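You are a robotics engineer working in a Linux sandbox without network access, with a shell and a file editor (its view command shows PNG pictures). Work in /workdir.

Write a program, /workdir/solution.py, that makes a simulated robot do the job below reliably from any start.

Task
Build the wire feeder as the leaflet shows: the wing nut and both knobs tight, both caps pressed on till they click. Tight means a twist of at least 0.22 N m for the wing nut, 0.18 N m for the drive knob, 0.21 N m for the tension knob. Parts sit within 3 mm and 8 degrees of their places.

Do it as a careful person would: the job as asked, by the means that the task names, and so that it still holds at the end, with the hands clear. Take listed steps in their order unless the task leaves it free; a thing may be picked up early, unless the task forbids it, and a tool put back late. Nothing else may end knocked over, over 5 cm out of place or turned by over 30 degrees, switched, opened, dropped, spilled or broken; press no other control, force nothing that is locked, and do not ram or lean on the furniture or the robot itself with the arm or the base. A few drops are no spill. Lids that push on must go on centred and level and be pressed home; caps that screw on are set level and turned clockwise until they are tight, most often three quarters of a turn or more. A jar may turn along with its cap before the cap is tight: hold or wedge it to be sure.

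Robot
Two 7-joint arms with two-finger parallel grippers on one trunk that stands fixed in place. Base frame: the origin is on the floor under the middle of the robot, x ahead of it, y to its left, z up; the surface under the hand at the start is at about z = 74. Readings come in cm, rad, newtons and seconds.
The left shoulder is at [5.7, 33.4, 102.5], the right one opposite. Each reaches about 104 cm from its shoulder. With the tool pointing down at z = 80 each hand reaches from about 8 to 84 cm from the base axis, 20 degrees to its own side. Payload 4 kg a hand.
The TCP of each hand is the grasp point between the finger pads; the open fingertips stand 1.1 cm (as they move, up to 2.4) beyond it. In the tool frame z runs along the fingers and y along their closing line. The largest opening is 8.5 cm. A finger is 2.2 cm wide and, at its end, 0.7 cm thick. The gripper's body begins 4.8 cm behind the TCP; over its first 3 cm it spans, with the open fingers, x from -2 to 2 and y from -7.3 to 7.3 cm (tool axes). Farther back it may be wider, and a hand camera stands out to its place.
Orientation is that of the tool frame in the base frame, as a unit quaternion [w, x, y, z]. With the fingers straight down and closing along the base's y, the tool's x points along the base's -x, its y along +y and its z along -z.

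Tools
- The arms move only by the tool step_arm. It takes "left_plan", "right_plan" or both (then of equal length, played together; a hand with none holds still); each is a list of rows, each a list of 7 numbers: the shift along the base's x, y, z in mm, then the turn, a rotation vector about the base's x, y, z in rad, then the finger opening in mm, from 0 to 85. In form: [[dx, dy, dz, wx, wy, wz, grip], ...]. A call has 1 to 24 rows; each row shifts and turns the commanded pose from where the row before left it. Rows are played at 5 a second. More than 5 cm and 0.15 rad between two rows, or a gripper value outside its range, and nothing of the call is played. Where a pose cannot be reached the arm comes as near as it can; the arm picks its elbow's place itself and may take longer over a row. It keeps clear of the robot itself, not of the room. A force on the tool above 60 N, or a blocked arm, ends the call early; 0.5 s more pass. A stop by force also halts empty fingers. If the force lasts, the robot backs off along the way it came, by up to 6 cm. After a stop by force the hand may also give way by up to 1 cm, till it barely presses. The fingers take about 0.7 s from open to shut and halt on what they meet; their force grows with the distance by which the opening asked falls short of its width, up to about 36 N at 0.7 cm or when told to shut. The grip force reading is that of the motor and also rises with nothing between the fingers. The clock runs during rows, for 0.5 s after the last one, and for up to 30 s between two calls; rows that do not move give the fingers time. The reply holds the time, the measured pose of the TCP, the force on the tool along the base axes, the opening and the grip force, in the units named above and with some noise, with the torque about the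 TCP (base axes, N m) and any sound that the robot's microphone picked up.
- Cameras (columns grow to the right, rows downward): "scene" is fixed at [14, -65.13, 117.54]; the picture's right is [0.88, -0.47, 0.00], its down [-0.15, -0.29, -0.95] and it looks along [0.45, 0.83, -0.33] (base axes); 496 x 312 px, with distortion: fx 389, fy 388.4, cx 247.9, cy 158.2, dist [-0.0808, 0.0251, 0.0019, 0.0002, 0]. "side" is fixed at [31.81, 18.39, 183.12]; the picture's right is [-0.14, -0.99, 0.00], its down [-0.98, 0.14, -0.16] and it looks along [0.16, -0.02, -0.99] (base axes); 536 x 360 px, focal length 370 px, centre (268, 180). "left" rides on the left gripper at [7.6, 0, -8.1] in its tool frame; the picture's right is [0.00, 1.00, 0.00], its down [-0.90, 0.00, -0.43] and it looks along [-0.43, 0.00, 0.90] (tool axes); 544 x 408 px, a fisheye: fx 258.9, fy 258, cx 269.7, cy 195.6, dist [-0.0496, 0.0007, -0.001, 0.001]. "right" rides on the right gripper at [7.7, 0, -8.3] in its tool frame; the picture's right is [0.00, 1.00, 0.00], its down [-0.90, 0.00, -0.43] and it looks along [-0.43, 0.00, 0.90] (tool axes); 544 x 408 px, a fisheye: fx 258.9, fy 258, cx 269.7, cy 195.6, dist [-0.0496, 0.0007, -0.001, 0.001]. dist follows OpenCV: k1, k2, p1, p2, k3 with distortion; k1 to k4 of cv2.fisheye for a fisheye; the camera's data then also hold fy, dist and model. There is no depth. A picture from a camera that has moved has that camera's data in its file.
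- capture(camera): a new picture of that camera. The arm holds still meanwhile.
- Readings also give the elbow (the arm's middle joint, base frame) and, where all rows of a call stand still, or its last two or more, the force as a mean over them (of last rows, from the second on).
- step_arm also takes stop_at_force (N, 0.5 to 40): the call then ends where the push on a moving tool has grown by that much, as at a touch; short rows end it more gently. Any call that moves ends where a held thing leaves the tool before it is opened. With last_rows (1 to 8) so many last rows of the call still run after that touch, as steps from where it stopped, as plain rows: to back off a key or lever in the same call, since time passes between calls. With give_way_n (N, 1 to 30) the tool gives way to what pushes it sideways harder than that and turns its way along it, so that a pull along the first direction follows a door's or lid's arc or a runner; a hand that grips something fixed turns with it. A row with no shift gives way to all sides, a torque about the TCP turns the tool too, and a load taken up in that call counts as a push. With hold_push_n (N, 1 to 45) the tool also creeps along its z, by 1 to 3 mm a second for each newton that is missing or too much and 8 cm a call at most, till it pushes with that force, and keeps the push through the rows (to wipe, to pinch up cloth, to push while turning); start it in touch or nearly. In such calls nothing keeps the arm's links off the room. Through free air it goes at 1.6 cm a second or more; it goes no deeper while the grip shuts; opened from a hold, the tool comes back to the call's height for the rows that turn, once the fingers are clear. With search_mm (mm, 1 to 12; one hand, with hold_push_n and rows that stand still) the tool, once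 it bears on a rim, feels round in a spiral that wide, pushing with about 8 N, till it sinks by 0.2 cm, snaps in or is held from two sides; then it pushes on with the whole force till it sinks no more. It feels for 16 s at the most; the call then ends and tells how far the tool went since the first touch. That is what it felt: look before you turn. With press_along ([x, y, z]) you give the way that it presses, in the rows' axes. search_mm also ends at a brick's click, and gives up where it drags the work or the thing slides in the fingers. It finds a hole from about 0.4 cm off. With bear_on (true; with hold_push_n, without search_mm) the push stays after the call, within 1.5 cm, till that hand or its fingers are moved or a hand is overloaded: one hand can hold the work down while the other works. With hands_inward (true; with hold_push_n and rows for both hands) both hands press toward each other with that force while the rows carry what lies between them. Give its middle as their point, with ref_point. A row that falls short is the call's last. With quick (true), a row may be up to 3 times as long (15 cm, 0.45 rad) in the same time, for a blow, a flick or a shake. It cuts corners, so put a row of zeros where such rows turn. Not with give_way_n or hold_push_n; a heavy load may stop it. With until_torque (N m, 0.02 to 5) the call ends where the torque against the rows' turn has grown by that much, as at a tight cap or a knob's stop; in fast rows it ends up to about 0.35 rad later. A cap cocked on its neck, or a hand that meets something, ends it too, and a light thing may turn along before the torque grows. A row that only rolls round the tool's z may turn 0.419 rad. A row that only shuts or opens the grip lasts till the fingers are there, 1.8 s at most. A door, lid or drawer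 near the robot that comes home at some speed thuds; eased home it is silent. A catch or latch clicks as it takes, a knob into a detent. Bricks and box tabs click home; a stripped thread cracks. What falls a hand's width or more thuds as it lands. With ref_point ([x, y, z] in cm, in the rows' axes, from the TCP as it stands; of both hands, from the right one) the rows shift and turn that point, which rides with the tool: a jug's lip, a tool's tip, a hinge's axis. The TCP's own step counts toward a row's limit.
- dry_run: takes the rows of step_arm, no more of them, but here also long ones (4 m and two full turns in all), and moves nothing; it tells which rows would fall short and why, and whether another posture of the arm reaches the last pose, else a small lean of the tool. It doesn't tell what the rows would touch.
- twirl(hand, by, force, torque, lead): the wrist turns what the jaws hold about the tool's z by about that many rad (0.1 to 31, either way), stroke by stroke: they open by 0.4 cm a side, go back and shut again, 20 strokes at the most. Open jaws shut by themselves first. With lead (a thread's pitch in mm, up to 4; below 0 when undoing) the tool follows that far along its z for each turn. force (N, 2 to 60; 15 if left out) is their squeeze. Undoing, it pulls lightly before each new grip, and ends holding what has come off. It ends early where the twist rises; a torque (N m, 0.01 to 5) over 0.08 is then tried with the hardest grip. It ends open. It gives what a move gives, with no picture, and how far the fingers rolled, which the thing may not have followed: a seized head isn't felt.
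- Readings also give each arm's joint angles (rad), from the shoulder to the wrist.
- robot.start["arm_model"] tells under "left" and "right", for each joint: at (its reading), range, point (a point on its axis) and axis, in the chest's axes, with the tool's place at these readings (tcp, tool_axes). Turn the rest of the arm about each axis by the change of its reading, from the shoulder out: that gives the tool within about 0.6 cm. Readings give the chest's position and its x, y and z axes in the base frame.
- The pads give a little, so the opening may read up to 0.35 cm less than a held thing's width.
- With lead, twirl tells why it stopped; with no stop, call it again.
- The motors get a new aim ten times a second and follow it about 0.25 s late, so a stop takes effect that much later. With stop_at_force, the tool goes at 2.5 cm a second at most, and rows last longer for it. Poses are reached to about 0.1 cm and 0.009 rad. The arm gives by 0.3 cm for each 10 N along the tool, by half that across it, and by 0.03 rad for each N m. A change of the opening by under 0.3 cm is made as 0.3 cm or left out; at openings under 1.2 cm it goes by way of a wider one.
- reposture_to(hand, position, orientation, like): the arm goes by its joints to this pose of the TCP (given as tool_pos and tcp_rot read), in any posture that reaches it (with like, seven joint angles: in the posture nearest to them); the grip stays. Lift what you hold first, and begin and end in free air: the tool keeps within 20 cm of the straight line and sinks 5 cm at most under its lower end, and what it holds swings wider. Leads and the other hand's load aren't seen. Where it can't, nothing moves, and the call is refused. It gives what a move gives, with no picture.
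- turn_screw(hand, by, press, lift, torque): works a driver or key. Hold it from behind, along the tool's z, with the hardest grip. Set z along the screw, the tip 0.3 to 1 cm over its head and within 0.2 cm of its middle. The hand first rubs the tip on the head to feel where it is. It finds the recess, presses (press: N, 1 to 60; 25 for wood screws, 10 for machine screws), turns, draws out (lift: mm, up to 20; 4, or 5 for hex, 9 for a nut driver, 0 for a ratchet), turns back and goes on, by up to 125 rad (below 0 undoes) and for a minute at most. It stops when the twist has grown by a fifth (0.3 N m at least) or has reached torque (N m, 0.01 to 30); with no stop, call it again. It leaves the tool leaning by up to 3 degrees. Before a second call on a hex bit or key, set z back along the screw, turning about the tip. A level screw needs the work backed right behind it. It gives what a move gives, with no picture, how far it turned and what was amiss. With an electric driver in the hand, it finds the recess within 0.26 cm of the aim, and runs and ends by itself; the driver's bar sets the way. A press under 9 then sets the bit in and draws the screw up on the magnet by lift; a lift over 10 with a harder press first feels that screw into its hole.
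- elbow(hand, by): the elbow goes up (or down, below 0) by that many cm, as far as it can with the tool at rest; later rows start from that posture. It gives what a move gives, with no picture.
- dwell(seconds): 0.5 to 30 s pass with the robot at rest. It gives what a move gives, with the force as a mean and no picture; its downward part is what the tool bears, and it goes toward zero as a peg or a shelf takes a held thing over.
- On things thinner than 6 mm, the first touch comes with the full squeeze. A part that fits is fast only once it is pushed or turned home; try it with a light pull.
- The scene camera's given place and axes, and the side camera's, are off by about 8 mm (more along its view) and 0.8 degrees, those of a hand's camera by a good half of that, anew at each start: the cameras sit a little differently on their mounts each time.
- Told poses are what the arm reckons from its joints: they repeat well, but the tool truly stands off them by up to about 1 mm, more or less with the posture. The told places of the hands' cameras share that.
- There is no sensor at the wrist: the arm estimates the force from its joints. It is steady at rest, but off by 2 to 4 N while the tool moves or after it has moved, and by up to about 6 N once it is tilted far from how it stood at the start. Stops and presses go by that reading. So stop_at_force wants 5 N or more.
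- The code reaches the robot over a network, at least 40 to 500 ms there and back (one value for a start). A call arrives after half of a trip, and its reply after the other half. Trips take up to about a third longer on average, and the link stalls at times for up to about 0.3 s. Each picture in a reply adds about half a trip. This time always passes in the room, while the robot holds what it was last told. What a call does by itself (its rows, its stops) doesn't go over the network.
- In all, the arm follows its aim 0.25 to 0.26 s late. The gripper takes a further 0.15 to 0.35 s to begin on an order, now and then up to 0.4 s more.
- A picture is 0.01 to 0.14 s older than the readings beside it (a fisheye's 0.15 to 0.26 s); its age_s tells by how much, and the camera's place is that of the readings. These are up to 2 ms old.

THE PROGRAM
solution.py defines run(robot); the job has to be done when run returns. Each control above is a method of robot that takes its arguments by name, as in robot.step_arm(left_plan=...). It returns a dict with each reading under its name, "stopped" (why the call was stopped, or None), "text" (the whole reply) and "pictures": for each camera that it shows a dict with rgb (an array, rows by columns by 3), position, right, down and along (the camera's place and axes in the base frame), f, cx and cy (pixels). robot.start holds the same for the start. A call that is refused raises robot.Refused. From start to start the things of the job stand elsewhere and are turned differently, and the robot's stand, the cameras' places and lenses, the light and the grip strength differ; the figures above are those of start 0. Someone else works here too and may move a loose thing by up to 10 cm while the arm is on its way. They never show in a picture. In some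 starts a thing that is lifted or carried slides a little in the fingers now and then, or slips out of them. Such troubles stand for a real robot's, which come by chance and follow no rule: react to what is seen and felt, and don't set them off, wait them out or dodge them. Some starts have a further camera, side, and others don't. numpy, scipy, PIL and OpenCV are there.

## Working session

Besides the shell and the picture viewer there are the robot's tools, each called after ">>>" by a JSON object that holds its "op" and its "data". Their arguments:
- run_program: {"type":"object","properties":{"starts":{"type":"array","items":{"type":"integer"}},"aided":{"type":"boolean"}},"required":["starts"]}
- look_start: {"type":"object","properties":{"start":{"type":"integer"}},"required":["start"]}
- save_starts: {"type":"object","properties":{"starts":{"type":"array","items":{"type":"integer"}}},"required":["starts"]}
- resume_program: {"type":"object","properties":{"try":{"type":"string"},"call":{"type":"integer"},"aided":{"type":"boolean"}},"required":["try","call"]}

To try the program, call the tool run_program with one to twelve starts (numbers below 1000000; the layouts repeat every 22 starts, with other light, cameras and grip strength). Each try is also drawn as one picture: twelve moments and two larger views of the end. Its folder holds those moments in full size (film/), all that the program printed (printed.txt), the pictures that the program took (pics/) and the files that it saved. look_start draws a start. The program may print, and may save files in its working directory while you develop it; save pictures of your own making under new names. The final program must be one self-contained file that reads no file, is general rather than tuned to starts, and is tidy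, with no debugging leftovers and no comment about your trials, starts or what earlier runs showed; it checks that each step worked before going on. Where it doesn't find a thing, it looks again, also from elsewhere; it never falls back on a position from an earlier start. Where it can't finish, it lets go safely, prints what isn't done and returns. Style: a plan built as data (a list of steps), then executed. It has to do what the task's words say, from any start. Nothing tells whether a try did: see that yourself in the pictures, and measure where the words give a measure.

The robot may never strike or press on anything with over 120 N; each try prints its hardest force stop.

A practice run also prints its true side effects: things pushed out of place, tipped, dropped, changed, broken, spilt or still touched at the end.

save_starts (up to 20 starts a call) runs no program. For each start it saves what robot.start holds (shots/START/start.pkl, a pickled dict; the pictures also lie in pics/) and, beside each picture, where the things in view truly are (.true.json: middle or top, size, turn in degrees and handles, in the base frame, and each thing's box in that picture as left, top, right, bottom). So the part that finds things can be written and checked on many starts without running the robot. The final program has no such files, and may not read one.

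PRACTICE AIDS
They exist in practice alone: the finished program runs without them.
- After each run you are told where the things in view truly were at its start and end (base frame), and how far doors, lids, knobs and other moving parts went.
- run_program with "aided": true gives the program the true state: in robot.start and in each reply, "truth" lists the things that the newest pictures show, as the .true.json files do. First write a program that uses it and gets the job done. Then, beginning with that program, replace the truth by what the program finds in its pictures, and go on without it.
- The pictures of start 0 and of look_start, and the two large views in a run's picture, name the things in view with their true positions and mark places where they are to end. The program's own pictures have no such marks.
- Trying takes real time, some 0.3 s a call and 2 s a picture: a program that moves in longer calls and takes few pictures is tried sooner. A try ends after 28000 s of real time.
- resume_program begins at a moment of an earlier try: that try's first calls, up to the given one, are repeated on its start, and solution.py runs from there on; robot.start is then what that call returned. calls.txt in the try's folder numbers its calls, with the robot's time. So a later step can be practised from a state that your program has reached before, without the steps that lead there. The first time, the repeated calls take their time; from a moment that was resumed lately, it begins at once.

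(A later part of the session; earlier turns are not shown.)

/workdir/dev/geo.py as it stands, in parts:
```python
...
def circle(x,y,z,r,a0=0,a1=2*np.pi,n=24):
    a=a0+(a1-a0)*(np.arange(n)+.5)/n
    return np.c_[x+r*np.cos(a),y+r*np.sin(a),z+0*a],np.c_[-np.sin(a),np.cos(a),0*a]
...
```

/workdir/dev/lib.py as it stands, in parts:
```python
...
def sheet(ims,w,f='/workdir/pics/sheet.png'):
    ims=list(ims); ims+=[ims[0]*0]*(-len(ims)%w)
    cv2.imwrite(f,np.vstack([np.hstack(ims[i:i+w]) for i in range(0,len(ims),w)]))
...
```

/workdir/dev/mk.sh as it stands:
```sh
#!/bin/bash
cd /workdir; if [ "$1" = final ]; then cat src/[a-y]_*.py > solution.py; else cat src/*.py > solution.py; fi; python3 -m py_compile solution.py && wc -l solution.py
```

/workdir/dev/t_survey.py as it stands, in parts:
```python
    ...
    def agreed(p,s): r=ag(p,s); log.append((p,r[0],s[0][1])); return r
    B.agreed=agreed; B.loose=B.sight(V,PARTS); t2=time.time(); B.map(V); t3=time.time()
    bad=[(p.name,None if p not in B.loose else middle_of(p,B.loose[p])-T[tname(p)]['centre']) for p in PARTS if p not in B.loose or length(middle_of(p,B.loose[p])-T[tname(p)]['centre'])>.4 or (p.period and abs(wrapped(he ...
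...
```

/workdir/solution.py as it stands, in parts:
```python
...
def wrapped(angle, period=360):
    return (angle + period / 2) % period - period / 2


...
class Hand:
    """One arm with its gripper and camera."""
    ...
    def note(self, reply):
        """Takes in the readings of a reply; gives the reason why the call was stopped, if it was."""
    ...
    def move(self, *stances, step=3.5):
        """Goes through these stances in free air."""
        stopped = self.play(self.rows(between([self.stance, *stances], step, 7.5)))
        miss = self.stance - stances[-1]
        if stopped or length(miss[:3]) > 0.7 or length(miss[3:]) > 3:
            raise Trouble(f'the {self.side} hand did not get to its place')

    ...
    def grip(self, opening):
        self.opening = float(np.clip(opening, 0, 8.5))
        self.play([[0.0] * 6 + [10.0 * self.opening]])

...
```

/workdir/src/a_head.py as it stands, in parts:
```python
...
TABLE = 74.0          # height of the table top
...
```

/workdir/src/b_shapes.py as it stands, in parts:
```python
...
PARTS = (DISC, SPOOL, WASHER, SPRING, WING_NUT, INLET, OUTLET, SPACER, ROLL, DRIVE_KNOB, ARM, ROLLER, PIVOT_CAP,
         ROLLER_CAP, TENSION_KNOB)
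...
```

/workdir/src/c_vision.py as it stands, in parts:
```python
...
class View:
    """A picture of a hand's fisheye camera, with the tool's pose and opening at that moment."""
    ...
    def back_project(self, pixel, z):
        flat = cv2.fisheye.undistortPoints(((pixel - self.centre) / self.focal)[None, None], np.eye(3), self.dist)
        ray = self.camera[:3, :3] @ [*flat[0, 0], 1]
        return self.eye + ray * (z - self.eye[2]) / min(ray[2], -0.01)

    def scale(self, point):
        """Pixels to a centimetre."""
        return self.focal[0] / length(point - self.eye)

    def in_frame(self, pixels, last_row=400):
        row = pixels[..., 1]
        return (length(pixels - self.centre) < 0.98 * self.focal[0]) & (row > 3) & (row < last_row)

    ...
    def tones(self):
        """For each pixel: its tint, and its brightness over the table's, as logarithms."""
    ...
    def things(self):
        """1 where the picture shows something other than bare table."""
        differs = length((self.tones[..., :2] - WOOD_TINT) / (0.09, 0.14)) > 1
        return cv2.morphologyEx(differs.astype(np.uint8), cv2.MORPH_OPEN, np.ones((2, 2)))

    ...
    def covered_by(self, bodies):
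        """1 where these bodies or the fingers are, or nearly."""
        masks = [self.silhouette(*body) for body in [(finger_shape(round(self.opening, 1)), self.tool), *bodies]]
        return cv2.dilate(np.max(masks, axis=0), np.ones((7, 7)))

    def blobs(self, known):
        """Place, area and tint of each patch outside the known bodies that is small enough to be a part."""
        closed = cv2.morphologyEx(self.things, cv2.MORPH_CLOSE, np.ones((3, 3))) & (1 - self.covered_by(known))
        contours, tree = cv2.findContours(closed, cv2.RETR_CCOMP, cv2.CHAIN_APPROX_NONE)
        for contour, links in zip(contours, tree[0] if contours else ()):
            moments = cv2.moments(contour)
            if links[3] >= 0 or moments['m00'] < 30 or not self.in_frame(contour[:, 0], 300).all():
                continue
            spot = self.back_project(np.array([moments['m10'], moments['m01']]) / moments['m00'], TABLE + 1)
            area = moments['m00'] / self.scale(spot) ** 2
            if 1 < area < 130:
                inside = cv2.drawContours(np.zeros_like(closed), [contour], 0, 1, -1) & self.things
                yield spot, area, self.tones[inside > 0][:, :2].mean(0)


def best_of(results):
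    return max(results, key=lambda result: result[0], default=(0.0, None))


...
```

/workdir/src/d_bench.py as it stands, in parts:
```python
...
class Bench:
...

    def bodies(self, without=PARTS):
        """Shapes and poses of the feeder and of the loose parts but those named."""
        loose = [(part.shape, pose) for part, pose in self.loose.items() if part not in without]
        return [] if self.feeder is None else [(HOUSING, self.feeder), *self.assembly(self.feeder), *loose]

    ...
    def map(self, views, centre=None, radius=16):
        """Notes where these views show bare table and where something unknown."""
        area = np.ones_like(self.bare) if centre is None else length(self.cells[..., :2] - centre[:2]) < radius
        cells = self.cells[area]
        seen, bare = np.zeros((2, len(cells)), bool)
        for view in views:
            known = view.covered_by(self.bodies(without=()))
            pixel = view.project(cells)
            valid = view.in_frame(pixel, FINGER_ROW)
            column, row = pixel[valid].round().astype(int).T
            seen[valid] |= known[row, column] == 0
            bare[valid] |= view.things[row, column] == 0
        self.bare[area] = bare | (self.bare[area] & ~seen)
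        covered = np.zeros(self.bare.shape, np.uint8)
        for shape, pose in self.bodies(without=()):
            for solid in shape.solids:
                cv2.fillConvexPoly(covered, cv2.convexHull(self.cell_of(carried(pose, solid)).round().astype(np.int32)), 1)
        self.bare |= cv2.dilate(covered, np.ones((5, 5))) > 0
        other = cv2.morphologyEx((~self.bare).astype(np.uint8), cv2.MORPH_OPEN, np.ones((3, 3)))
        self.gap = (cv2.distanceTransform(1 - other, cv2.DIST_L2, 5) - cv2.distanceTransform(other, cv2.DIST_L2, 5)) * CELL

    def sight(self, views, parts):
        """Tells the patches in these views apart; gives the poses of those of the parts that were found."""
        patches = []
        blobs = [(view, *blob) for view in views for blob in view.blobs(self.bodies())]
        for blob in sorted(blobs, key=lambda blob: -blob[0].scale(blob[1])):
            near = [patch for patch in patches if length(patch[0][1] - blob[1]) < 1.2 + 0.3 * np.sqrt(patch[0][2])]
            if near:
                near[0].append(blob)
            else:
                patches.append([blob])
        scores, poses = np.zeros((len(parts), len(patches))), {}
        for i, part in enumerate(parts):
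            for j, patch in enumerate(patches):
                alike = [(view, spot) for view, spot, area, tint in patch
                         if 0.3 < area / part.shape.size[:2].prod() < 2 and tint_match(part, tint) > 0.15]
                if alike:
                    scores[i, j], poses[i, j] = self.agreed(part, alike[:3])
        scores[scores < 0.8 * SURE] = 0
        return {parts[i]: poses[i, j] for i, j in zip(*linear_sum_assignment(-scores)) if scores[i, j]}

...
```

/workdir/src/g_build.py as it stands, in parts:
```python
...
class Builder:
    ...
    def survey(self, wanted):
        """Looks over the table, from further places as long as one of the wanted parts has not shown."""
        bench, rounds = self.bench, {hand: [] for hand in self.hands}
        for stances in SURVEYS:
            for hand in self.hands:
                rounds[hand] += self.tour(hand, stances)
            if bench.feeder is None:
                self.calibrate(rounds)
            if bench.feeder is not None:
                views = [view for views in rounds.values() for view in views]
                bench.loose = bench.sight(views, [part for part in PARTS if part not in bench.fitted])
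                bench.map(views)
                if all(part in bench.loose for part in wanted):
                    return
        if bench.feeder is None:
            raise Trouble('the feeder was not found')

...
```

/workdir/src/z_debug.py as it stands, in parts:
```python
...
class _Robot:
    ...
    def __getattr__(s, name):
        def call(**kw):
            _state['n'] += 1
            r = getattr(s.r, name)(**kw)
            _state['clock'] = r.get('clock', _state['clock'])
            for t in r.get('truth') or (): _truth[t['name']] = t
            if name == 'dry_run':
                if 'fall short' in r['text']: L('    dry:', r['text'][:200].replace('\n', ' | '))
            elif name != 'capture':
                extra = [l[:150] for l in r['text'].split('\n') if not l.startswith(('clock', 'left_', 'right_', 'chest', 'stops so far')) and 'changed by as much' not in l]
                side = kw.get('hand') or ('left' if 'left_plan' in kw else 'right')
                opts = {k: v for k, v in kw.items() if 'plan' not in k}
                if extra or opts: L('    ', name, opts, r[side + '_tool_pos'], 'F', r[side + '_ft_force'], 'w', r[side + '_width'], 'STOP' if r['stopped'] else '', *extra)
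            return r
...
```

>>> {"op": "run_program", "data": {"starts": [0], "aided": true}}

```text
start 0: the program ran to its end; ended at 1134 s after 510 calls; force stops 0; side effects: none; picture: runs/015_start0/film.png
truly, at the start (base frame, cm): brake disc middle [40.3, 30.3, 74.5], turned -179.0 degrees; small wire spool middle [56.2, 44.1, 76.9], turned -16.0 degrees; spool washer middle [69.3, 25.9, 74.5], turned -46.0 degrees; brake spring middle [46.9, 13.7, 75.0], turned 3.0 degrees; inlet guide middle [67.0, -16.9, 75.3], turned -168.0 degrees; outlet guide middle [48.8, -5.3, 75.3], turned -91.0 degrees; shaft spacer middle [44.7, 5.2, 74.5], turned 1.0 degrees; drive roll middle [52.6, -12.9, 74.6], turned 166.0 degrees; pressure arm middle [75.1, 13.4, 75.5], turned 118.0 degrees; pressure roller middle [63.0, -10.1, 74.6], turned 114.0 degrees; wing nut middle [66.9, 37.9, 74.8], turned 132.0 degrees; drive knob middle [69.9, -10.5, 75.4], turned 75.0 degrees; roller cap middle [71.2, 1.2, 74.7], turned -7.0 degrees; pivot cap middle [34.8, -2.1, 74.8], turned -73.0 degrees; tension knob middle [78.2, -13.6, 75.5], turned 135.0 degrees; feeder base middle [57.0, 14.0, 82.0], turned -90.0 degrees
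truly, at the end (base frame, cm): brake disc middle [57.0, 21.5, 79.3], turned -135.0 degrees; small wire spool middle [56.2, 44.1, 76.9], turned -16.0 degrees; spool washer middle [69.3, 25.9, 74.5], turned -46.0 degrees; brake spring middle [46.9, 13.7, 75.0], turned 3.0 degrees; inlet guide middle [67.0, -16.9, 75.3], turned -168.0 degrees; outlet guide middle [48.8, -5.3, 75.3], turned -91.0 degrees; shaft spacer middle [44.7, 5.2, 74.5], turned 1.0 degrees; drive roll middle [52.6, -12.9, 74.6], turned 166.0 degrees; pressure arm middle [75.1, 13.4, 75.5], turned 118.0 degrees; pressure roller middle [63.0, -10.1, 74.6], turned 114.0 degrees; wing nut middle [66.9, 37.9, 74.8], turned 132.0 degrees; drive knob middle [69.9, -10.5, 75.4], turned 75.0 degrees; roller cap middle [71.2, 1.2, 74.7], turned -7.0 degrees; pivot cap middle [34.8, -2.1, 74.8], turned -73.0 degrees; tension knob middle [78.2, -13.6, 75.5], turned 135.0 degrees; magnet middle [47.5, 57.0, 75.7], turned -90.0 degrees
the spool was not found
the spool was not found
the spool was not found
the spool was not found
the spool was not found
the spool was not found
Not done: spool, spool washer, brake spring, wing nut, inlet guide, outlet guide, shaft spacer, drive roll, drive knob, pressure arm, pressure roller, pivot cap, roller cap, tension knob
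```

```bash
cd /workdir/runs/015_start0; cut -c1-230 log.txt | head -40; ls pics | head -30 | tr '\n' ' '; cat > /workdir/dev/pics.py <<'E'
import sys,glob,cv2,numpy as np
d=glob.glob('/workdir/runs/'+sys.argv[1]+'*')[0]; lo,hi=int(sys.argv[2]),int(sys.argv[3]); w=int(sys.argv[4]) if len(sys.argv)>4 else 4
fs=sorted([f for f in glob.glob(d+'/pics/*.png') if f.split('/')[-1][:3].isdigit() and lo<=int(f.split('/')[-1].split('_')[0])<=hi],key=lambda f:int(f.split('/')[-1].split('_')[0]))
ims=[]
for f in fs:
    im=cv2.imread(f); k=min(1,1400/w/544); im=cv2.resize(im,(int(544*k),int(408*k)),interpolation=cv2.INTER_AREA); cv2.putText(im,f.split('/')[-1][:-4],(3,14),0,.5,(0,255,255),1); ims.append(im)
ims+=[ims[0]*0]*(-len(ims)%w)
cv2.imwrite('/workdir/pics/sheet.png',np.vstack([np.hstack(ims[i:i+w]) for i in range(0,len(ims),w)]))
E
python3 /workdir/dev/pics.py 015 1 26 3
```

```text
   1.3 #1      step_arm {} [44.07, 31.72, 103.96] F [0.0, -0.1, 0.3] w 8.51  left joints allow a turn about the tool's z of: [1.047, -6.109]
   6.2 #2      step_arm {} [35.93, -42.02, 101.91] F [-1.3, 0.6, -0.7] w 8.51  right joints allow a turn about the tool's z of: [5.76, -0.349]
   7.6 #3      step_arm {} [47.0, 35.96, 97.96] F [-0.7, -0.6, 1.1] w 8.51  left joints allow a turn about the tool's z of: [1.222, -6.283]
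  11.2 #5      step_arm {} [47.0, 11.94, 97.99] F [0.0, 1.7, -0.6] w 8.51  left joints allow a turn about the tool's z of: [1.396, -6.283]
  14.0 #7      step_arm {} [62.99, 12.15, 97.97] F [0.6, 3.2, -1.8] w 8.51  left joints allow a turn about the tool's z of: [0.873, -5.934]
  17.6 #9      step_arm {} [63.09, 35.92, 98.0] F [0.5, 1.2, 0.4] w 8.51  left joints allow a turn about the tool's z of: [0.524, -6.283]
  23.3 #11      step_arm {} [65.61, 35.88, 97.04] F [-0.8, 0.7, -0.5] w 8.51  left joints allow a turn about the tool's z of: [3.142, -3.665]
  24.7 #12      step_arm {} [68.94, 36.08, 96.86] F [-0.6, 0.8, -0.6] w 8.51  left joints allow a turn about the tool's z of: [3.491, -3.491]
  29.1 #14      step_arm {} [68.95, 11.97, 97.05] F [1.7, 1.1, 1.7] w 8.51  left joints allow a turn about the tool's z of: [3.84, -2.967]
  30.1 #16      step_arm {} [35.95, -41.98, 101.95] F [-0.8, 1.4, -1.3] w 8.51  right joints allow a turn about the tool's z of: [5.76, -0.349]
  35.6 #17      step_arm {} [35.98, 42.07, 101.82] F [0.8, -0.5, 1.2] w 8.51  left joints allow a turn about the tool's z of: [0.349, -5.76]
  36.4 #18      step_arm {} [36.02, 42.02, 102.02] F [0.8, -0.1, 1.4] w 8.51  left joints allow a turn about the tool's z of: [0.349, -5.76]
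  38.8 #19      step_arm {} [47.06, -36.02, 98.0] F [-1.0, 0.3, -1.6] w 8.51  right joints allow a turn about the tool's z of: [6.283, -0.175]
  42.7 #21      step_arm {} [47.02, -11.9, 98.0] F [-0.6, 0.5, -2.5] w 8.51  right joints allow a turn about the tool's z of: [6.283, -1.396]
  45.5 #23      step_arm {} [62.96, -12.08, 97.93] F [-2.9, 0.8, -2.2] w 8.51  right joints allow a turn about the tool's z of: [6.109, -0.698]
  49.1 #25      step_arm {} [62.98, -36.02, 97.98] F [-2.0, 0.1, -1.2] w 8.51  right joints allow a turn about the tool's z of: [6.283, -0.175]
  54.7 #27      step_arm {} [65.86, -35.68, 97.24] F [-0.4, -0.2, -2.0] w 8.51  right joints allow a turn about the tool's z of: [3.84, -2.967]
  56.1 #28      step_arm {} [69.13, -35.87, 97.15] F [-0.6, -0.6, -1.6] w 8.51  right joints allow a turn about the tool's z of: [3.665, -3.491]
  60.4 #30      step_arm {} [68.94, -11.9, 96.85] F [-2.1, 2.0, -0.8] w 8.51  right joints allow a turn about the tool's z of: [3.142, -3.665]
  61.8 #32      step_arm {} [68.92, -11.91, 96.94] F [-1.9, 2.1, -0.5] w 8.51  right joints allow a turn about the tool's z of: [3.142, -3.665]
  66.0 #33      step_arm {} [49.63, 7.81, 96.04] F [0.7, 0.8, -0.3] w 8.51  right joints allow a turn about the tool's z of: [1.222, -5.585]
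  69.9 #35      step_arm {} [49.68, 7.81, 96.03] F [-2.1, 1.8, -1.3] w 8.51  right joints allow a turn about the tool's z of: [2.793, -4.014]
  73.7 #37      step_arm {} [49.64, 7.81, 96.02] F [0.1, 1.4, -2.1] w 8.51  right joints allow a turn about the tool's z of: [4.363, -2.443]
  77.5 #39      step_arm {} [49.59, 7.76, 96.01] F [-2.6, 0.8, -0.3] w 8.51  right joints allow a turn about the tool's z of: [5.934, -0.873]
  79.2 #41      step_arm {} [36.02, 42.02, 102.03] F [-0.3, 1.1, -0.5] w 8.51  left joints allow a turn about the tool's z of: [0.349, -5.76]
  84.7 #42      step_arm {} [37.6, -36.16, 101.11] F [-1.2, -0.3, -0.1] w 8.51  right joints allow a turn about the tool's z of: [5.585, -0.349]
  86.1 #43      step_arm {} [36.11, -41.88, 101.95] F [-1.0, 1.2, -2.2] w 8.51  right joints allow a turn about the tool's z of: [5.76, -0.175]
  91.5 #44      step_arm {} [50.5, 22.63, 97.96] F [-0.5, 0.7, 0.2] w 8.51  left joints allow a turn about the tool's z of: [4.712, -3.491]
  94.4 #45      step_arm {} [56.78, 14.3, 96.07] F [-0.4, 1.4, -0.2] w 8.51  left joints allow a turn about the tool's z of: [5.585, -1.745]
  98.2 #47      step_arm {} [56.68, 14.44, 96.09] F [0.4, 0.3, 0.5] w 8.51  left joints allow a turn about the tool's z of: [4.014, -3.316]
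 102.0 #49      step_arm {} [56.72, 14.42, 95.98] F [-1.0, 0.7, 0.6] w 8.51  left joints allow a turn about the tool's z of: [2.443, -4.887]
 105.8 #51      step_arm {} [56.7, 14.46, 95.92] F [0.9, 1.0, 0.4] w 8.51  left joints allow a turn about the tool's z of: [0.873, -6.283]
 105.8 #52 survey 8.3s [57.02 14.12 78.73] -90.04396425264083 missing ['spool']
 105.8 #53     dry: left hand would fall short: row 4 (row 4: joint 4 at its end (1 is at the shoulder); short by 1.8 cm and 0.07 rad; another posture of the arm reaches the last pose)
 105.8 #54     dry: left hand would fall short: row 4 (row 4: joint 4 at its end (1 is at the shoulder); short by 3.4 cm and 0.122 rad; another posture of the arm reaches the last pose)
 105.8 #55 BRAKE DISC plan 0.2s left final cost 6.2 [ 40.02  30.84  76.62 135.   -28.  ] [ 56.55  21.62  81.36 179.96 -28.  ]
 118.8 #56      step_arm {} [40.12, 30.89, 84.69] F [2.0, 0.3, -0.3] w 5.83  left joints allow a turn about the tool's z of: [3.491, -5.061]
 119.8 #57      step_arm {} [40.14, 30.83, 83.72] F [1.9, -0.2, -0.9] w 5.83  left joints allow a turn about the tool's z of: [3.491, -5.411]
 119.8 #58   locate True 0.63 [40.31 30.43 74.5 ] -0 TRUE [40.3, 30.3, 74.5] yaw -179.0 tilt 0
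 120.9 #59      step_arm {} [39.9, 30.79, 82.61] F [1.1, -0.2, 0.3] w 5.83  left joints allow a turn about the tool's z of: [5.061, -6.283]
000_left.json 000_left.png 000_right.json 000_right.png 000_scene.json 000_scene.png 000_side.json 000_side.png 005_left.json 005_left.png 008_left.json 008_left.png 010_left.json 010_left.png 013_left.json 013_left.png 017_left.json 017_left.png 020_left.json 020_left.png 026_right.json 026_right.png 029_right.json 029_right.png 031_right.json 031_right.png 034_right.json 034_right.png 038_right.json 038_right.png 
```

View /workdir/pics/sheet.png

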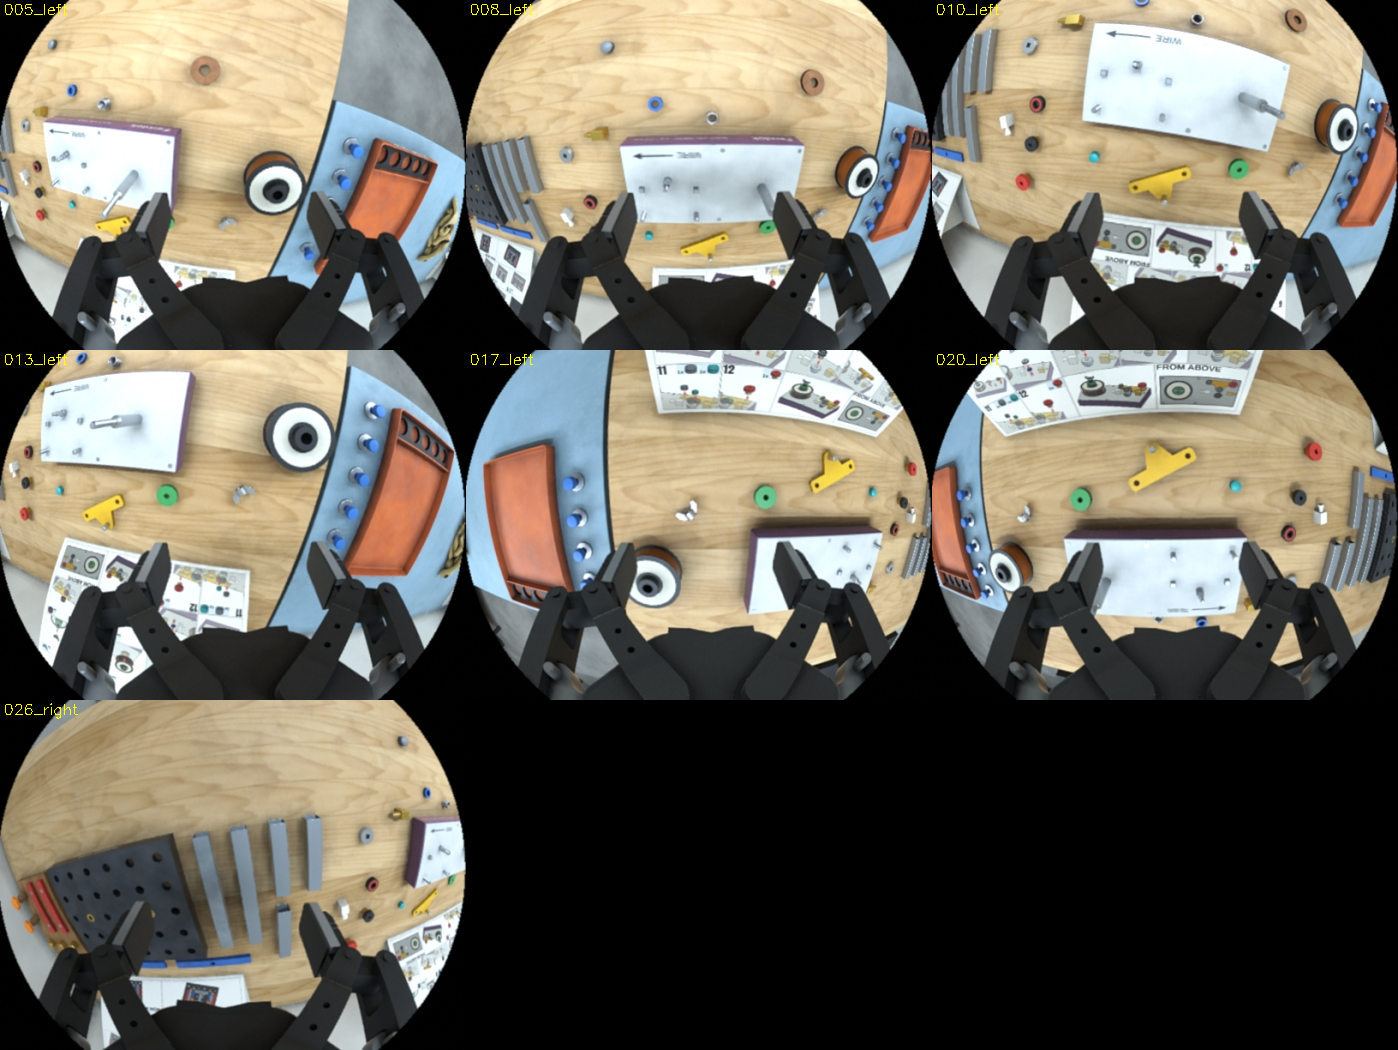

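```bash
cd /workdir; sed 's/ *\(left\|right\) joints allow.*\]//' runs/015_start0/log.txt | grep -v 'step_arm {}' | cut -c1-230 | sed -n 4,22p
python3 - <<'E'
p='src/c_vision.py'; s=open(p).read()
a=s.index('    def blobs(self, known):'); b=s.index('def best_of')
s=s[:a]+'''    def patches(self, known):
        """1 where something other than table and the known bodies shows, with small holes filled."""
        closed = cv2.morphologyEx(self.things, cv2.MORPH_CLOSE, np.ones((3, 3)))
        _, labels, stats, _ = cv2.connectedComponentsWithStats(1 - closed, connectivity=4)
        return (closed | (stats[labels, cv2.CC_STAT_AREA] < 120)) & (1 - self.covered_by(known))

    def sighting(self, pixel, inside):
        spot = self.back_project(np.array(pixel, float), TABLE + 1)
        return spot, inside.sum() / self.scale(spot) ** 2, self.tones[inside & (self.things > 0)][:, :2].mean(0)

    def blobs(self, known):
        """Place, area and tint of each patch that has bare table all round it."""
        count, labels, stats, middles = cv2.connectedComponentsWithStats(self.patches(known))
        for label in range(1, count):
            if 30 < stats[label, cv2.CC_STAT_AREA] < 20000 and self.things[labels == label].any():
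                if self.in_frame(np.argwhere(labels == label)[:, ::-1], 300).all():
                    yield self.sighting(middles[label], labels == label)

    def bulges(self, known):
        """Place, area and tint of each bulge of a patch: that is how a part shows that touches something else."""
        depth = cv2.GaussianBlur(cv2.distanceTransform(self.patches(known), cv2.DIST_L2, 5), (0, 0), 1)
        for pixel in np.argwhere((depth == cv2.dilate(depth, np.ones((9, 9)))) & (depth > 3))[:, ::-1]:
            inside = cv2.circle(np.zeros_like(self.things), pixel.tolist(), int(depth[pixel[1], pixel[0]] + 1), 1, -1) > 0
            if self.in_frame(pixel, 300) and self.things[inside].any():
                yield self.sighting(pixel, inside)


'''+s[b:]
open(p,'w').write(s)
p='src/d_bench.py'; s=open(p).read()
a=s.index('    def sight(self'); b=s.index('        for blob in sorted')
s=s[:a]+'''    def sight(self, views):
        """Finds the loose parts anew in these views."""
        self.loose = {}
        for patches in (View.blobs, View.bulges):
            parts = [part for part in PARTS if part not in self.fitted and part not in self.loose]
            if parts:
                self.loose |= self.tell_apart(parts, [(view, *blob) for view in views for blob in patches(view, self.bodies())])

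    def tell_apart(self, parts, blobs):
        """Gives the poses of those of the parts that are among the blobs."""
        patches = []
'''+s[b:]
s=s.replace("if 0.3 < area / part.shape.size[:2].prod() < 2","if 0.2 < area / part.shape.size[:2].prod() < 2")
s=s.replace("def bodies(self, without=PARTS):","def bodies(self, without=()):").replace("self.bodies(without=())","self.bodies()")
open(p,'w').write(s)
p='src/g_build.py'; s=open(p).read()
s=s.replace("bench.loose = bench.sight(views, [part for part in PARTS if part not in bench.fitted])","bench.sight(views)")
open(p,'w').write(s)
p='src/z_debug.py'; s=open(p).read()
s=s.replace("and 'changed by as much' not in l]","and 'changed by as much' not in l and 'joints allow' not in l]")
open(p,'w').write(s)
p='dev/t_survey.py'; s=open(p).read()
s=s.replace("B.loose=B.sight(V,PARTS)","B.sight(V)")
open(p,'w').write(s)
E
python3 dev/t_survey.py
```

```text
 105.8 #55 BRAKE DISC plan 0.2s left final cost 6.2 [ 40.02  30.84  76.62 135.   -28.  ] [ 56.55  21.62  81.36 179.96 -28.  ]
 119.8 #58   locate True 0.63 [40.31 30.43 74.5 ] -0 TRUE [40.3, 30.3, 74.5] yaw -179.0 tilt 0
 124.0 #60      step_arm {'stop_at_force': 9} [40.05, 30.79, 76.55] F [1.7, 1.8, 0.3] w 5.83
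 127.3 #64   held 0.67 [0.18 0.05 0.   0.  ] (array([-0.73,  0.  ,  2.59]), array([40.4, 30.4, 74.5]), np.float64(-0.0)) TRUE [40.4, 30.4, 74.5] yaw -180.0 tilt 0
 127.3 #64   take True w 4.25
 135.5 #68   held 0.82 [0.07 0.09 0.   0.  ] (array([-0.67,  0.  ,  2.62]), array([57.01, 21.54, 91.18]), np.float64(44.8)) TRUE [56.9, 21.5, 91.2] yaw -135.0 tilt 1
 138.3 #71   aim plate [ 0.06 -0.01  0.    0.11] [ 56.51  21.62  81.36 179.95 -27.87] at [ 56.54  21.55  92.92 179.83 -27.91]
 143.7 #72      step_arm {'stop_at_force': 6} [56.54, 21.57, 85.7] F [1.2, 1.8, 1.2] w 4.25
 147.8 #73      step_arm {'stop_at_force': 6} [56.53, 21.61, 81.43] F [1.6, 1.4, 1.7] w 4.25 STOP
 147.8 #73   inserted [ 0.02 -0.01  0.07 -0.01 -0.26]
 150.9 #76   seated True 0.54 [0.   0.   0.06 0.  ] TRUE [57.0, 21.5, 79.3] yaw -135.0 tilt 0
 304.9 #148 survey 14.7s [57.02 14.12 78.73] -90.04396425264083 missing ['spool']
 468.4 #220 survey 14.6s [57.02 14.12 78.73] -90.04396425264083 missing ['spool']
 631.9 #292 survey 14.7s [57.02 14.12 78.73] -90.04396425264083 missing ['spool']
 793.7 #364 survey 12.6s [57.02 14.12 78.73] -90.04396425264083 missing ['spool']
 955.6 #436 survey 14.0s [57.02 14.12 78.73] -90.04396425264083 missing ['spool']
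1118.2 #508 survey 13.5s [57.02 14.12 78.73] -90.04396425264083 missing ['spool']
1133.7 #510 END cpu 94
1 [-0.12 -0.22] 0.0 143 [0.4 8.4 0.2] []
2 [-0.09  0.28] 0.0 118 [0.4 7.3 0.2] []
3 [-0.07 -0.09] 0.0 126 [0.3 7.8 0.2] []
6 [-0.03  0.25] 0.0 133 [0.3 8.  0.2] []
7 [-0.08 -0.11] 0.0 133 [0.3 8.1 0.2] [('outlet guide', array([0.21, 0.37, 0.  ]))]
9 [-0.07  0.09] 0.0 108 [0.3 6.9 0.2] []
11 [-0.11  0.14] 0.0 123 [0.4 7.8 0.2] []
13 [-0.02 -0.05] 0.0 132 [0.3 7.3 0.2] []
17 [ 0.07 -0.1 ] 0.0 116 [0.3 6.1 0.2] []
18 [-0.15  0.32] 0.0 145 [0.3 7.7 0.2] [('brake spring', array([-0.23, -0.34,  0.  ]))]
brake disc       0.5 0.26 0.24
spool            0.58 0.23 0.38
spool washer     0.62 0.07 0.56
brake spring     0.38 0.37 0.04
wing nut         0.35 0.29 0.14
inlet guide      0.33 0.26 0.12
outlet guide     0.35 0.32 0.03
shaft spacer     0.59 0.21 0.42
drive roll       0.49 0.28 0.24
drive knob       0.42 0.47 0.04
pressure arm     0.51 0.31 0.38
pressure roller  0.49 0.48 0.02
pivot cap        0.45 0.41 0.11
roller cap       0.6 0.0 0.6
tension knob     0.65 0.38 0.35
```

```bash
cd /workdir; dev/mk.sh; cat > dev/log.sh <<'E'
#!/bin/bash
# log.sh RUN_startN [grep pattern]
f=$(ls -d /workdir/runs/$1* | head -1)/log.txt
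sed -e 's/np.float64//g; s/array//g; s/step_arm //; s/stop_at_force/saf/; s/hold_push_n/push/' $f | grep -E "${2:-.}" | cut -c1-${3:-200}
E
chmod +x dev/log.sh
```

```text
1425 solution.py
```

>>> {"op": "run_program", "data": {"starts": [0], "aided": true}}

```text
start 0: the program ran to its end; ended at 1384 s after 552 calls; force stops 0; side effects: none; picture: runs/016_start0/film.png
truly, at the start (base frame, cm): brake disc middle [40.3, 30.3, 74.5], turned -179.0 degrees; small wire spool middle [56.2, 44.1, 76.9], turned -16.0 degrees; spool washer middle [69.3, 25.9, 74.5], turned -46.0 degrees; brake spring middle [46.9, 13.7, 75.0], turned 3.0 degrees; inlet guide middle [67.0, -16.9, 75.3], turned -168.0 degrees; outlet guide middle [48.8, -5.3, 75.3], turned -91.0 degrees; shaft spacer middle [44.7, 5.2, 74.5], turned 1.0 degrees; drive roll middle [52.6, -12.9, 74.6], turned 166.0 degrees; pressure arm middle [75.1, 13.4, 75.5], turned 118.0 degrees; pressure roller middle [63.0, -10.1, 74.6], turned 114.0 degrees; wing nut middle [66.9, 37.9, 74.8], turned 132.0 degrees; drive knob middle [69.9, -10.5, 75.4], turned 75.0 degrees; roller cap middle [71.2, 1.2, 74.7], turned -7.0 degrees; pivot cap middle [34.8, -2.1, 74.8], turned -73.0 degrees; tension knob middle [78.2, -13.6, 75.5], turned 135.0 degrees; feeder base middle [57.0, 14.0, 82.0], turned -90.0 degrees
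truly, at the end (base frame, cm): brake disc middle [57.0, 21.6, 79.3], turned -136.0 degrees; small wire spool middle [57.0, 21.5, 82.7], turned -7.0 degrees; spool washer middle [57.0, 21.5, 86.1], turned -63.0 degrees; brake spring middle [56.9, 21.7, 87.6], turned -30.0 degrees; inlet guide middle [67.0, -16.9, 75.3], turned -168.0 degrees; outlet guide middle [48.8, -5.3, 75.3], turned -91.0 degrees; shaft spacer middle [44.7, 5.2, 74.5], turned 1.0 degrees; drive roll middle [52.6, -12.9, 74.6], turned 166.0 degrees; pressure arm middle [75.1, 13.4, 75.5], turned 118.0 degrees; pressure roller middle [63.0, -10.1, 74.6], turned 114.0 degrees; wing nut middle [57.0, 21.5, 89.6], turned -74.0 degrees; drive knob middle [69.9, -10.5, 75.4], turned 75.0 degrees; roller cap middle [71.2, 1.2, 74.7], turned -7.0 degrees; pivot cap middle [34.8, -2.1, 74.8], turned -73.0 degrees; tension knob middle [78.2, -13.6, 75.5], turned 135.0 degrees; magnet middle [47.5, 57.0, 75.7], turned -90.0 degrees
the brake disc does not show in its seat
the spool would not go on
the wing nut slipped out of the fingers
the wing nut did not come tight
the wing nut was not found
the wing nut was not found
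the wing nut was not found
the wing nut was not found
Not done: wing nut, inlet guide, outlet guide, shaft spacer, drive roll, drive knob, pressure arm, pressure roller, pivot cap, roller cap, tension knob
```

```bash
cd /workdir; dev/log.sh 016 | grep -v 'saf.: 9' | head -90
```

```text
 106.0 #52 survey 10.3s [57.04 14.12 78.74] -89.94129585075315 missing []
 106.0 #53     dry: left hand would fall short: row 4 (row 4: joint 4 at its end (1 is at the shoulder); short by 2.0 cm and 0.07 rad; another posture of the arm reaches the last pose)
 106.0 #54     dry: left hand would fall short: row 4 (row 4: joint 4 at its end (1 is at the shoulder); short by 3.4 cm and 0.122 rad; another posture of the arm reaches the last pose)
 106.0 #55 BRAKE DISC plan 0.2s left final cost 6.2 [ 40.05  30.77  76.62 135.   -28.  ] [ 56.55  21.62  81.37 180.06 -28.  ]
 122.0 #58   locate True 0.63 [40.32 30.45 74.5 ] -0 TRUE [40.3, 30.3, 74.5] yaw -179.0 tilt 0
 130.5 #65   held 0.66 [0.15 0.09 0.   0.  ] (([-0.75,  0.  ,  2.58]), ([40.37, 30.44, 74.5 ]), (0.0)) TRUE [40.4, 30.4, 74.5] yaw -180.0 tilt 0
 130.5 #65   take True w 4.25
 139.4 #70   held 0.82 [0.09 0.17 0.   0.  ] (([-0.67,  0.  ,  2.63]), ([57.12, 21.53, 91.17]), (44.6)) TRUE [57.0, 21.5, 91.1] yaw -135.0 tilt 0
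 142.2 #73   aim plate [ 0.07  0.04  0.   -0.02] [ 56.53  21.66  81.37 180.05 -28.33] at [ 56.55  21.68  92.94 179.75 -28.24]
 147.6 #74      {'saf': 6} [56.51, 21.63, 85.78] F [0.3, -0.8, 1.6] w 4.25 
 151.6 #75      {'saf': 6} [56.48, 21.64, 81.46] F [1.5, -2.1, 1.3] w 4.25 STOP
 151.6 #75   inserted [-0.05 -0.02  0.09  0.2   0.09]
 154.7 #78   seated False 0.82 [0.   0.   0.51 0.  ] TRUE [57.0, 21.6, 79.3] yaw -135.0 tilt 0
 154.7 #79 SPOOL plan 0.1s left final cost 0.9 [ 56.23  44.15  80.99 135.     0.  ] [ 57.03  21.62  86.74 120.06   0.  ]
 161.2 #82   locate True 0.65 [56.26 44.22 76.9 ] -0 TRUE [56.2, 44.1, 76.9] yaw -16.0 tilt 0
 169.3 #89   held 0.81 [0.02 0.07 0.   0.  ] (([0.01, 0.  , 6.98]), ([56.17, 44.18, 76.9 ]), (0.0)) TRUE [56.2, 44.1, 76.9] yaw -16.0 tilt 0
 169.3 #89   take True w 3.41
 175.4 #92   held 0.71 [0.1  0.07 0.   0.  ] (([-0.  ,  0.  ,  6.98]), ([57.13, 21.66, 93.49]), (-14.8)) TRUE [57.1, 21.6, 93.2] yaw -33.0 tilt 0
 178.1 #95   aim plate [-0.01  0.04  0.   -0.07] [ 57.03  21.67  86.72 120.06   0.  ] at [ 57.14  21.66  97.28 120.1    0.37]
 183.6 #96      {'saf': 6} [57.07, 21.6, 90.42] F [-1.3, 1.1, -3.1] w 3.41 
 186.6 #97      {'saf': 6} [57.01, 21.61, 87.6] F [-1.8, -0.7, -4.6] w 3.41 STOP
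 193.3 #98      {'push': 8, 'search_mm': 4} [56.89, 21.55, 87.12] F [1.8, 0.3, -3.3] w 3.41 STOP the left tool went since the first touch: [-0.12, -0.03, 0.01] stopped in row 2 (left hand): it sank an
 194.5 #99      {'saf': 6} [56.93, 21.55, 87.12] F [0.4, 0.8, -2.1] w 3.41 STOP
 195.9 #100      {'saf': 6} [56.92, 21.55, 87.11] F [0.5, 0.9, -2.3] w 3.41 STOP
 203.7 #101      {'push': 8, 'search_mm': 4} [57.02, 21.59, 87.12] F [-0.5, 0.9, -2.7] w 3.41 STOP the left tool went since the first touch: [0.1, 0.03, 0.0] stopped in row 2 (left hand): it sank and 
 205.0 #102      {'saf': 6} [57.02, 21.56, 87.12] F [-0.1, 0.5, -2.2] w 3.41 STOP
 206.3 #103      {'saf': 6} [57.03, 21.57, 87.12] F [-1.0, 0.0, -2.6] w 3.41 STOP
 213.3 #104      {'push': 8, 'search_mm': 4} [56.92, 21.52, 87.12] F [2.0, -1.2, -2.8] w 3.41 STOP the left tool went since the first touch: [-0.15, -0.03, 0.02] stopped in row 2 (left hand): it sank 
 214.6 #105      {'saf': 6} [56.95, 21.54, 87.11] F [-0.1, 0.8, -3.8] w 3.41 STOP
 214.6 #105 insert RAISED Trouble('the spool would not go on')
 224.2 #110      {'saf': 6} [42.04, 25.49, 81.45] F [-0.3, -0.1, -4.4] w 3.37 STOP
 227.1 #113 SPOOL plan 0.1s left final cost 0.7 [ 42.    25.5   80.99 120.     0.  ] [ 57.03  21.62  86.74 120.06   0.  ]
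 229.3 #115   locate True 0.79 [42.16 25.58 76.9 ] 15 TRUE [42.1, 25.5, 76.9] yaw -5.0 tilt 0
 237.1 #121   held 0.82 [0.08 0.13 0.   0.  ] (([-0.1 ,  0.  ,  7.03]), ([42.09, 25.63, 76.9 ]), (15.0)) TRUE [42.2, 25.6, 76.9] yaw -5.0 tilt 0
 237.1 #121   take True w 3.37
 242.6 #124   held 0.82 [0.13 0.08 0.   0.  ] (([-0.1 ,  0.  ,  7.03]), ([57.18, 21.73, 93.5 ]), (14.9)) TRUE [57.2, 21.7, 93.5] yaw -5.0 tilt 0
 245.3 #127   aim plate [-0.01 -0.    0.   -0.11] [ 57.09  21.56  86.77 119.95  -0.21] at [ 57.11  21.5   97.33 119.9   -0.21]
 250.7 #128      {'saf': 6} [57.04, 21.52, 90.35] F [-0.4, 0.2, -4.3] w 3.37 
 254.0 #129      {'saf': 6} [57.05, 21.5, 86.83] F [-1.8, 0.8, -0.2] w 3.37 
 254.0 #129   inserted [-0.04 -0.06  0.06  0.05 -0.04]
 257.7 #132   seated True 0.71 [ 0.    0.   -0.05  0.  ] TRUE [57.1, 21.5, 82.7] yaw -5.0 tilt 0
 257.7 #133 SPOOL WASHER plan 0.1s left final cost 0.8 [ 69.38  26.    76.47 150.     0.  ] [ 57.03  21.62  88.02 135.06   0.  ]
 263.9 #137   locate True 0.79 [69.36 26.03 74.5 ] -0 TRUE [69.3, 25.9, 74.5] yaw -46.0 tilt 0
 272.2 #144   held 0.85 [0.08 0.1  0.   0.  ] (([0.01, 0.  , 2.5 ]), ([69.35, 25.97, 74.5 ]), (-0.0)) TRUE [69.3, 25.9, 74.5] yaw -45.0 tilt 0
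 272.2 #144   take True w 3.48
 278.7 #148   held 0.76 [0.07 0.14 0.   0.  ] (([-0.03,  0.  ,  2.5 ]), ([56.97, 21.65, 91.09]), (-14.8)) TRUE [57.0, 21.6, 91.1] yaw -60.0 tilt 0
 281.4 #151   aim plate [-0.02  0.03  0.   -0.08] [ 57.02  21.65  88.05 135.07   0.14] at [ 56.98  21.76  92.84 135.44  -0.15]
 285.4 #152      {'saf': 6} [57.02, 21.5, 88.08] F [-1.4, 0.9, 6.1] w 3.48 
 285.4 #152   inserted [ 0.   -0.15  0.03 -0.1  -0.01]
 288.7 #155   seated True 0.62 [ 0.    0.   -0.02  0.  ] TRUE [57.0, 21.5, 86.1] yaw -60.0 tilt 0
 288.7 #156 BRAKE SPRING plan 0.1s left final cost 4.3 [ 47.14  13.76  76.95 180.     0.  ] [ 57.03  21.62  89.5  150.06   0.  ]
 293.9 #160   locate True 0.55 [46.97 13.82 75.  ] -0 TRUE [46.9, 13.7, 75.0] yaw 3.0 tilt 0
 302.1 #167   held 0.53 [0.08 0.02 0.   0.  ] (([0.08, 0.  , 2.92]), ([47.05, 13.8 , 75.  ]), (-0.0)) TRUE [46.9, 13.8, 75.0] yaw 2.0 tilt 0
 302.1 #167   take True w 1.72
 307.9 #171   held 0.7 [0.01 0.1  0.   0.  ] (([0.04, 0.  , 2.92]), ([56.96, 21.59, 91.7 ]), (-30.0)) TRUE [56.8, 21.6, 91.6] yaw -28.0 tilt 0
 309.0 #172   aim plate [-0.04  0.04  0.   -0.02] [ 56.94  21.7   89.46 150.04   0.34] at [ 56.95  21.7   93.24 149.98   0.47]
 312.6 #173      {'saf': 6} [56.94, 21.68, 89.52] F [-0.1, 0.8, 2.7] w 1.72 STOP
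 312.6 #173   inserted [-0.   -0.02  0.06 -0.06  0.13]
 315.5 #176   seated True 0.45 [0.   0.   0.07 0.  ] TRUE [56.9, 21.7, 87.6] yaw -28.0 tilt 0
 315.5 #177 WING NUT plan 0.2s left stage cost 0.9 [ 67.25  38.31  76.47 220.78   0.  ] [67.   37.6  76.48 90.    0.  ]
 320.4 #180   locate True 0.56 [66.87 38.   74.8 ] -138 TRUE [66.9, 37.9, 74.8] yaw 132.0 tilt 90
 328.5 #186   take True w 3.61
 338.6 #190      {'saf': 6} [67.05, 37.54, 76.43] F [-1.4, 0.5, 5.6] w 3.61 
 341.7 #193 WING NUT plan 0.0s left stage cost 4.7 [67.   36.76 76.66 90.   30.  ] [ 65.26  38.    76.48 180.   -55.  ]
 346.7 #197   locate False 0.36 [67.54 38.2  74.8 ] 79 TRUE [67.4, 37.9, 74.8] yaw 0.0 tilt 90
 346.7 #198 WING NUT plan 0.2s left stage cost 0.8 [ 67.56  38.3   76.6  168.63   0.  ] [ 67.09  38.05  76.61 120.     0.  ]
 351.7 #200   locate True 0.49 [67.5  38.16 74.8 ] 90 TRUE [67.4, 37.9, 74.8] yaw 0.0 tilt 90
 358.2 #204   take True w 1.91
 359.7 #205      {} [67.51, 38.3, 84.03] F [-0.7, 0.7, 0.3] w 0.0 STOP stopped in row 4 (left hand): the held thing left the tool; the commanded pose is now the measured one
 359.7 #205   MOVE FAILED [ 67.55  38.26  84.1  179.66  -0.34] at [ 67.51  38.3   84.03 179.66  -0.46]
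 421.6 #236 survey 6.6s [57.04 14.12 78.74] -89.94129585075315 missing []
 421.6 #237 WING NUT plan 0.0s left final cost 1.2 [ 71.23  40.74  77.12 241.46   0.  ] [57.03 21.62 92.42 90.06  0.  ]
 442.5 #242   locate True 0.32 [71.14 40.72 75.  ] 60 TRUE [71.1, 40.6, 75.0] yaw 151.0 tilt 0
 451.4 #249   held 0.48 [-0.04 -0.04  0.    0.  ] (([-0.06,  0.  ,  3.09]), ([71.12, 40.66, 75.  ]), (60.0)) TRUE [71.1, 40.6, 75.1] yaw 151.0 tilt 0
 451.4 #249   take True w 3.61
 460.4 #254   held 0.27 [-0.1  0.1  0.   0. ] (([-0.16,  0.  ,  3.09]), ([56.99, 21.74, 91.73]), (-89.9)) TRUE [57.0, 21.7, 91.9] yaw 1.0 tilt 0
 463.1 #257   aim plate [ 0.04  0.    0.   -0.05] [57.07 21.56 92.38 90.01  0.2 ] at [57.01 21.55 93.39 90.    0.41]
 464.5 #258      {'saf': 6} [57.08, 21.56, 93.02] F [-0.8, 0.2, 1.2] w 3.61 STOP
 468.9 #259      {'push': 8, 'search_mm': 4} [56.94, 21.41, 92.32] F [0.7, 0.4, 0.4] w 3.61 STOP the left tool went since the first touch: [-0.1, -0.16, -0.67] stopped in row 2 (left hand): it sank an
 469.7 #260      {'saf': 6} [56.94, 21.41, 92.32] F [-0.3, 1.0, 3.8] w 3.61 
 469.7 #260   inserted [-0.13 -0.15 -0.06 -0.17 -0.2 ]
 534.0 #261      twirl {'hand': 'left', 'by': (19.352210746113126), 'force': 30, 'torque': 0.32, 'lead': 1.25} [56.98, 21.55, 92.17] F [-0.6, 1.0, 0.5] w 5.37  fingers rolled: 14.661 strokes: 6
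 596.0 #262      twirl {'hand': 'left', 'by': (19.352210746113126), 'force': 30, 'torque': 0.32, 'lead': 1.25} [56.96, 21.54, 91.81] F [-0.2, 0.9, 0.2] w 5.37  fingers rolled: 12.566 strokes: 5
 672.0 #263      twirl {'hand': 'left', 'by': (19.352210746113126), 'force': 30, 'torque': 0.32, 'lead': 1.25} [57.01, 21.58, 91.33] F [-1.2, 0.9, 2.2] w 1.61 STOP fingers rolled: 11.589 strokes: 5 st
 826.3 #334 survey 26.2s [57.04 14.12 78.74] -89.94129585075315 missing ['wing nut']
1000.7 #406 survey 28.5s [57.04 14.12 78.74] -89.94129585075315 missing ['wing nut']
1181.9 #478 survey 29.7s [57.04 14.12 78.74] -89.94129585075315 missing ['wing nut']
1360.0 #550 survey 28.0s [57.04 14.12 78.74] -89.94129585075315 missing ['wing nut']
1384.2 #552 END cpu 134
```

```bash
cd /workdir; dev/log.sh 016 '#263' 500; grep -n twirl runs/016_start0/calls.txt | cut -c1-400; python3 dev/pics.py 016 276 392 4; ls runs/016_start0/pics | grep png | sed -n 40,64p | tr '\n' ' '
```

```text
 672.0 #263      twirl {'hand': 'left', 'by': (19.352210746113126), 'force': 30, 'torque': 0.32, 'lead': 1.25} [57.01, 21.58, 91.33] F [-1.2, 0.9, 2.2] w 1.61 STOP fingers rolled: 11.589 strokes: 5 stopped: the grip shut on nothing
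261:261 534.0 s twirl
262:262 596.0 s twirl
263:263 672.0 s twirl
193_left.png 201_left.png 205_left.png 210_left.png 215_left.png 233_left.png 236_left.png 246_left.png 248_left.png 250_left.png 253_left.png 256_left.png 258_left.png 264_right.png 266_right.png 268_right.png 270_right.png 273_right.png 276_right.png 282_left.png 290_left.png 295_left.png 311_left.png 313_left.png 315_left.png 
```

```bash
cd /workdir; cat src/[a-e]_*.py > solution.py; cat >> solution.py <<'E'
def run(robot):
    robot.start=robot.dwell(seconds=.5)
    h=Hand(robot,'left'); h.grip(5.4)
    def tr(): return [t for t in robot.capture(camera='left')['truth'] if t['name']=='wing nut'][0]
    t=tr(); s=h.stance.copy(); s[2]=91.55; s[3]=170+wrapped(t['yaw']+90-170,180); h.move(s); h.grip(0)
    def rd():
        r=robot.step_arm(left_plan=[[0]*7]*5); h.note(r); t=tr()
        print('yaw %.1f'%h.stance[3],'nut',t['yaw'],t['centre'][2],'Tz',r['left_wrist_torque'][2],'w',h.width,[l for l in r['text'].split('\n') if 'heard' in l]); return r['left_wrist_torque'][2]
    rd()
    def tn(d):
        r=robot.step_arm(left_plan=[[0,0,0,0,0,np.radians(d)/4,0]]*4)
        if 'heard' in r['text'] or r['stopped']: print(r['text'].split('\n')[-2:])
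    for d in(10,10,10): tn(d); rd()
    for i in range(34):
        tn(-10 if i<3 else -5)
        if abs(rd())>2: break
E
```

```text
(no output)
```

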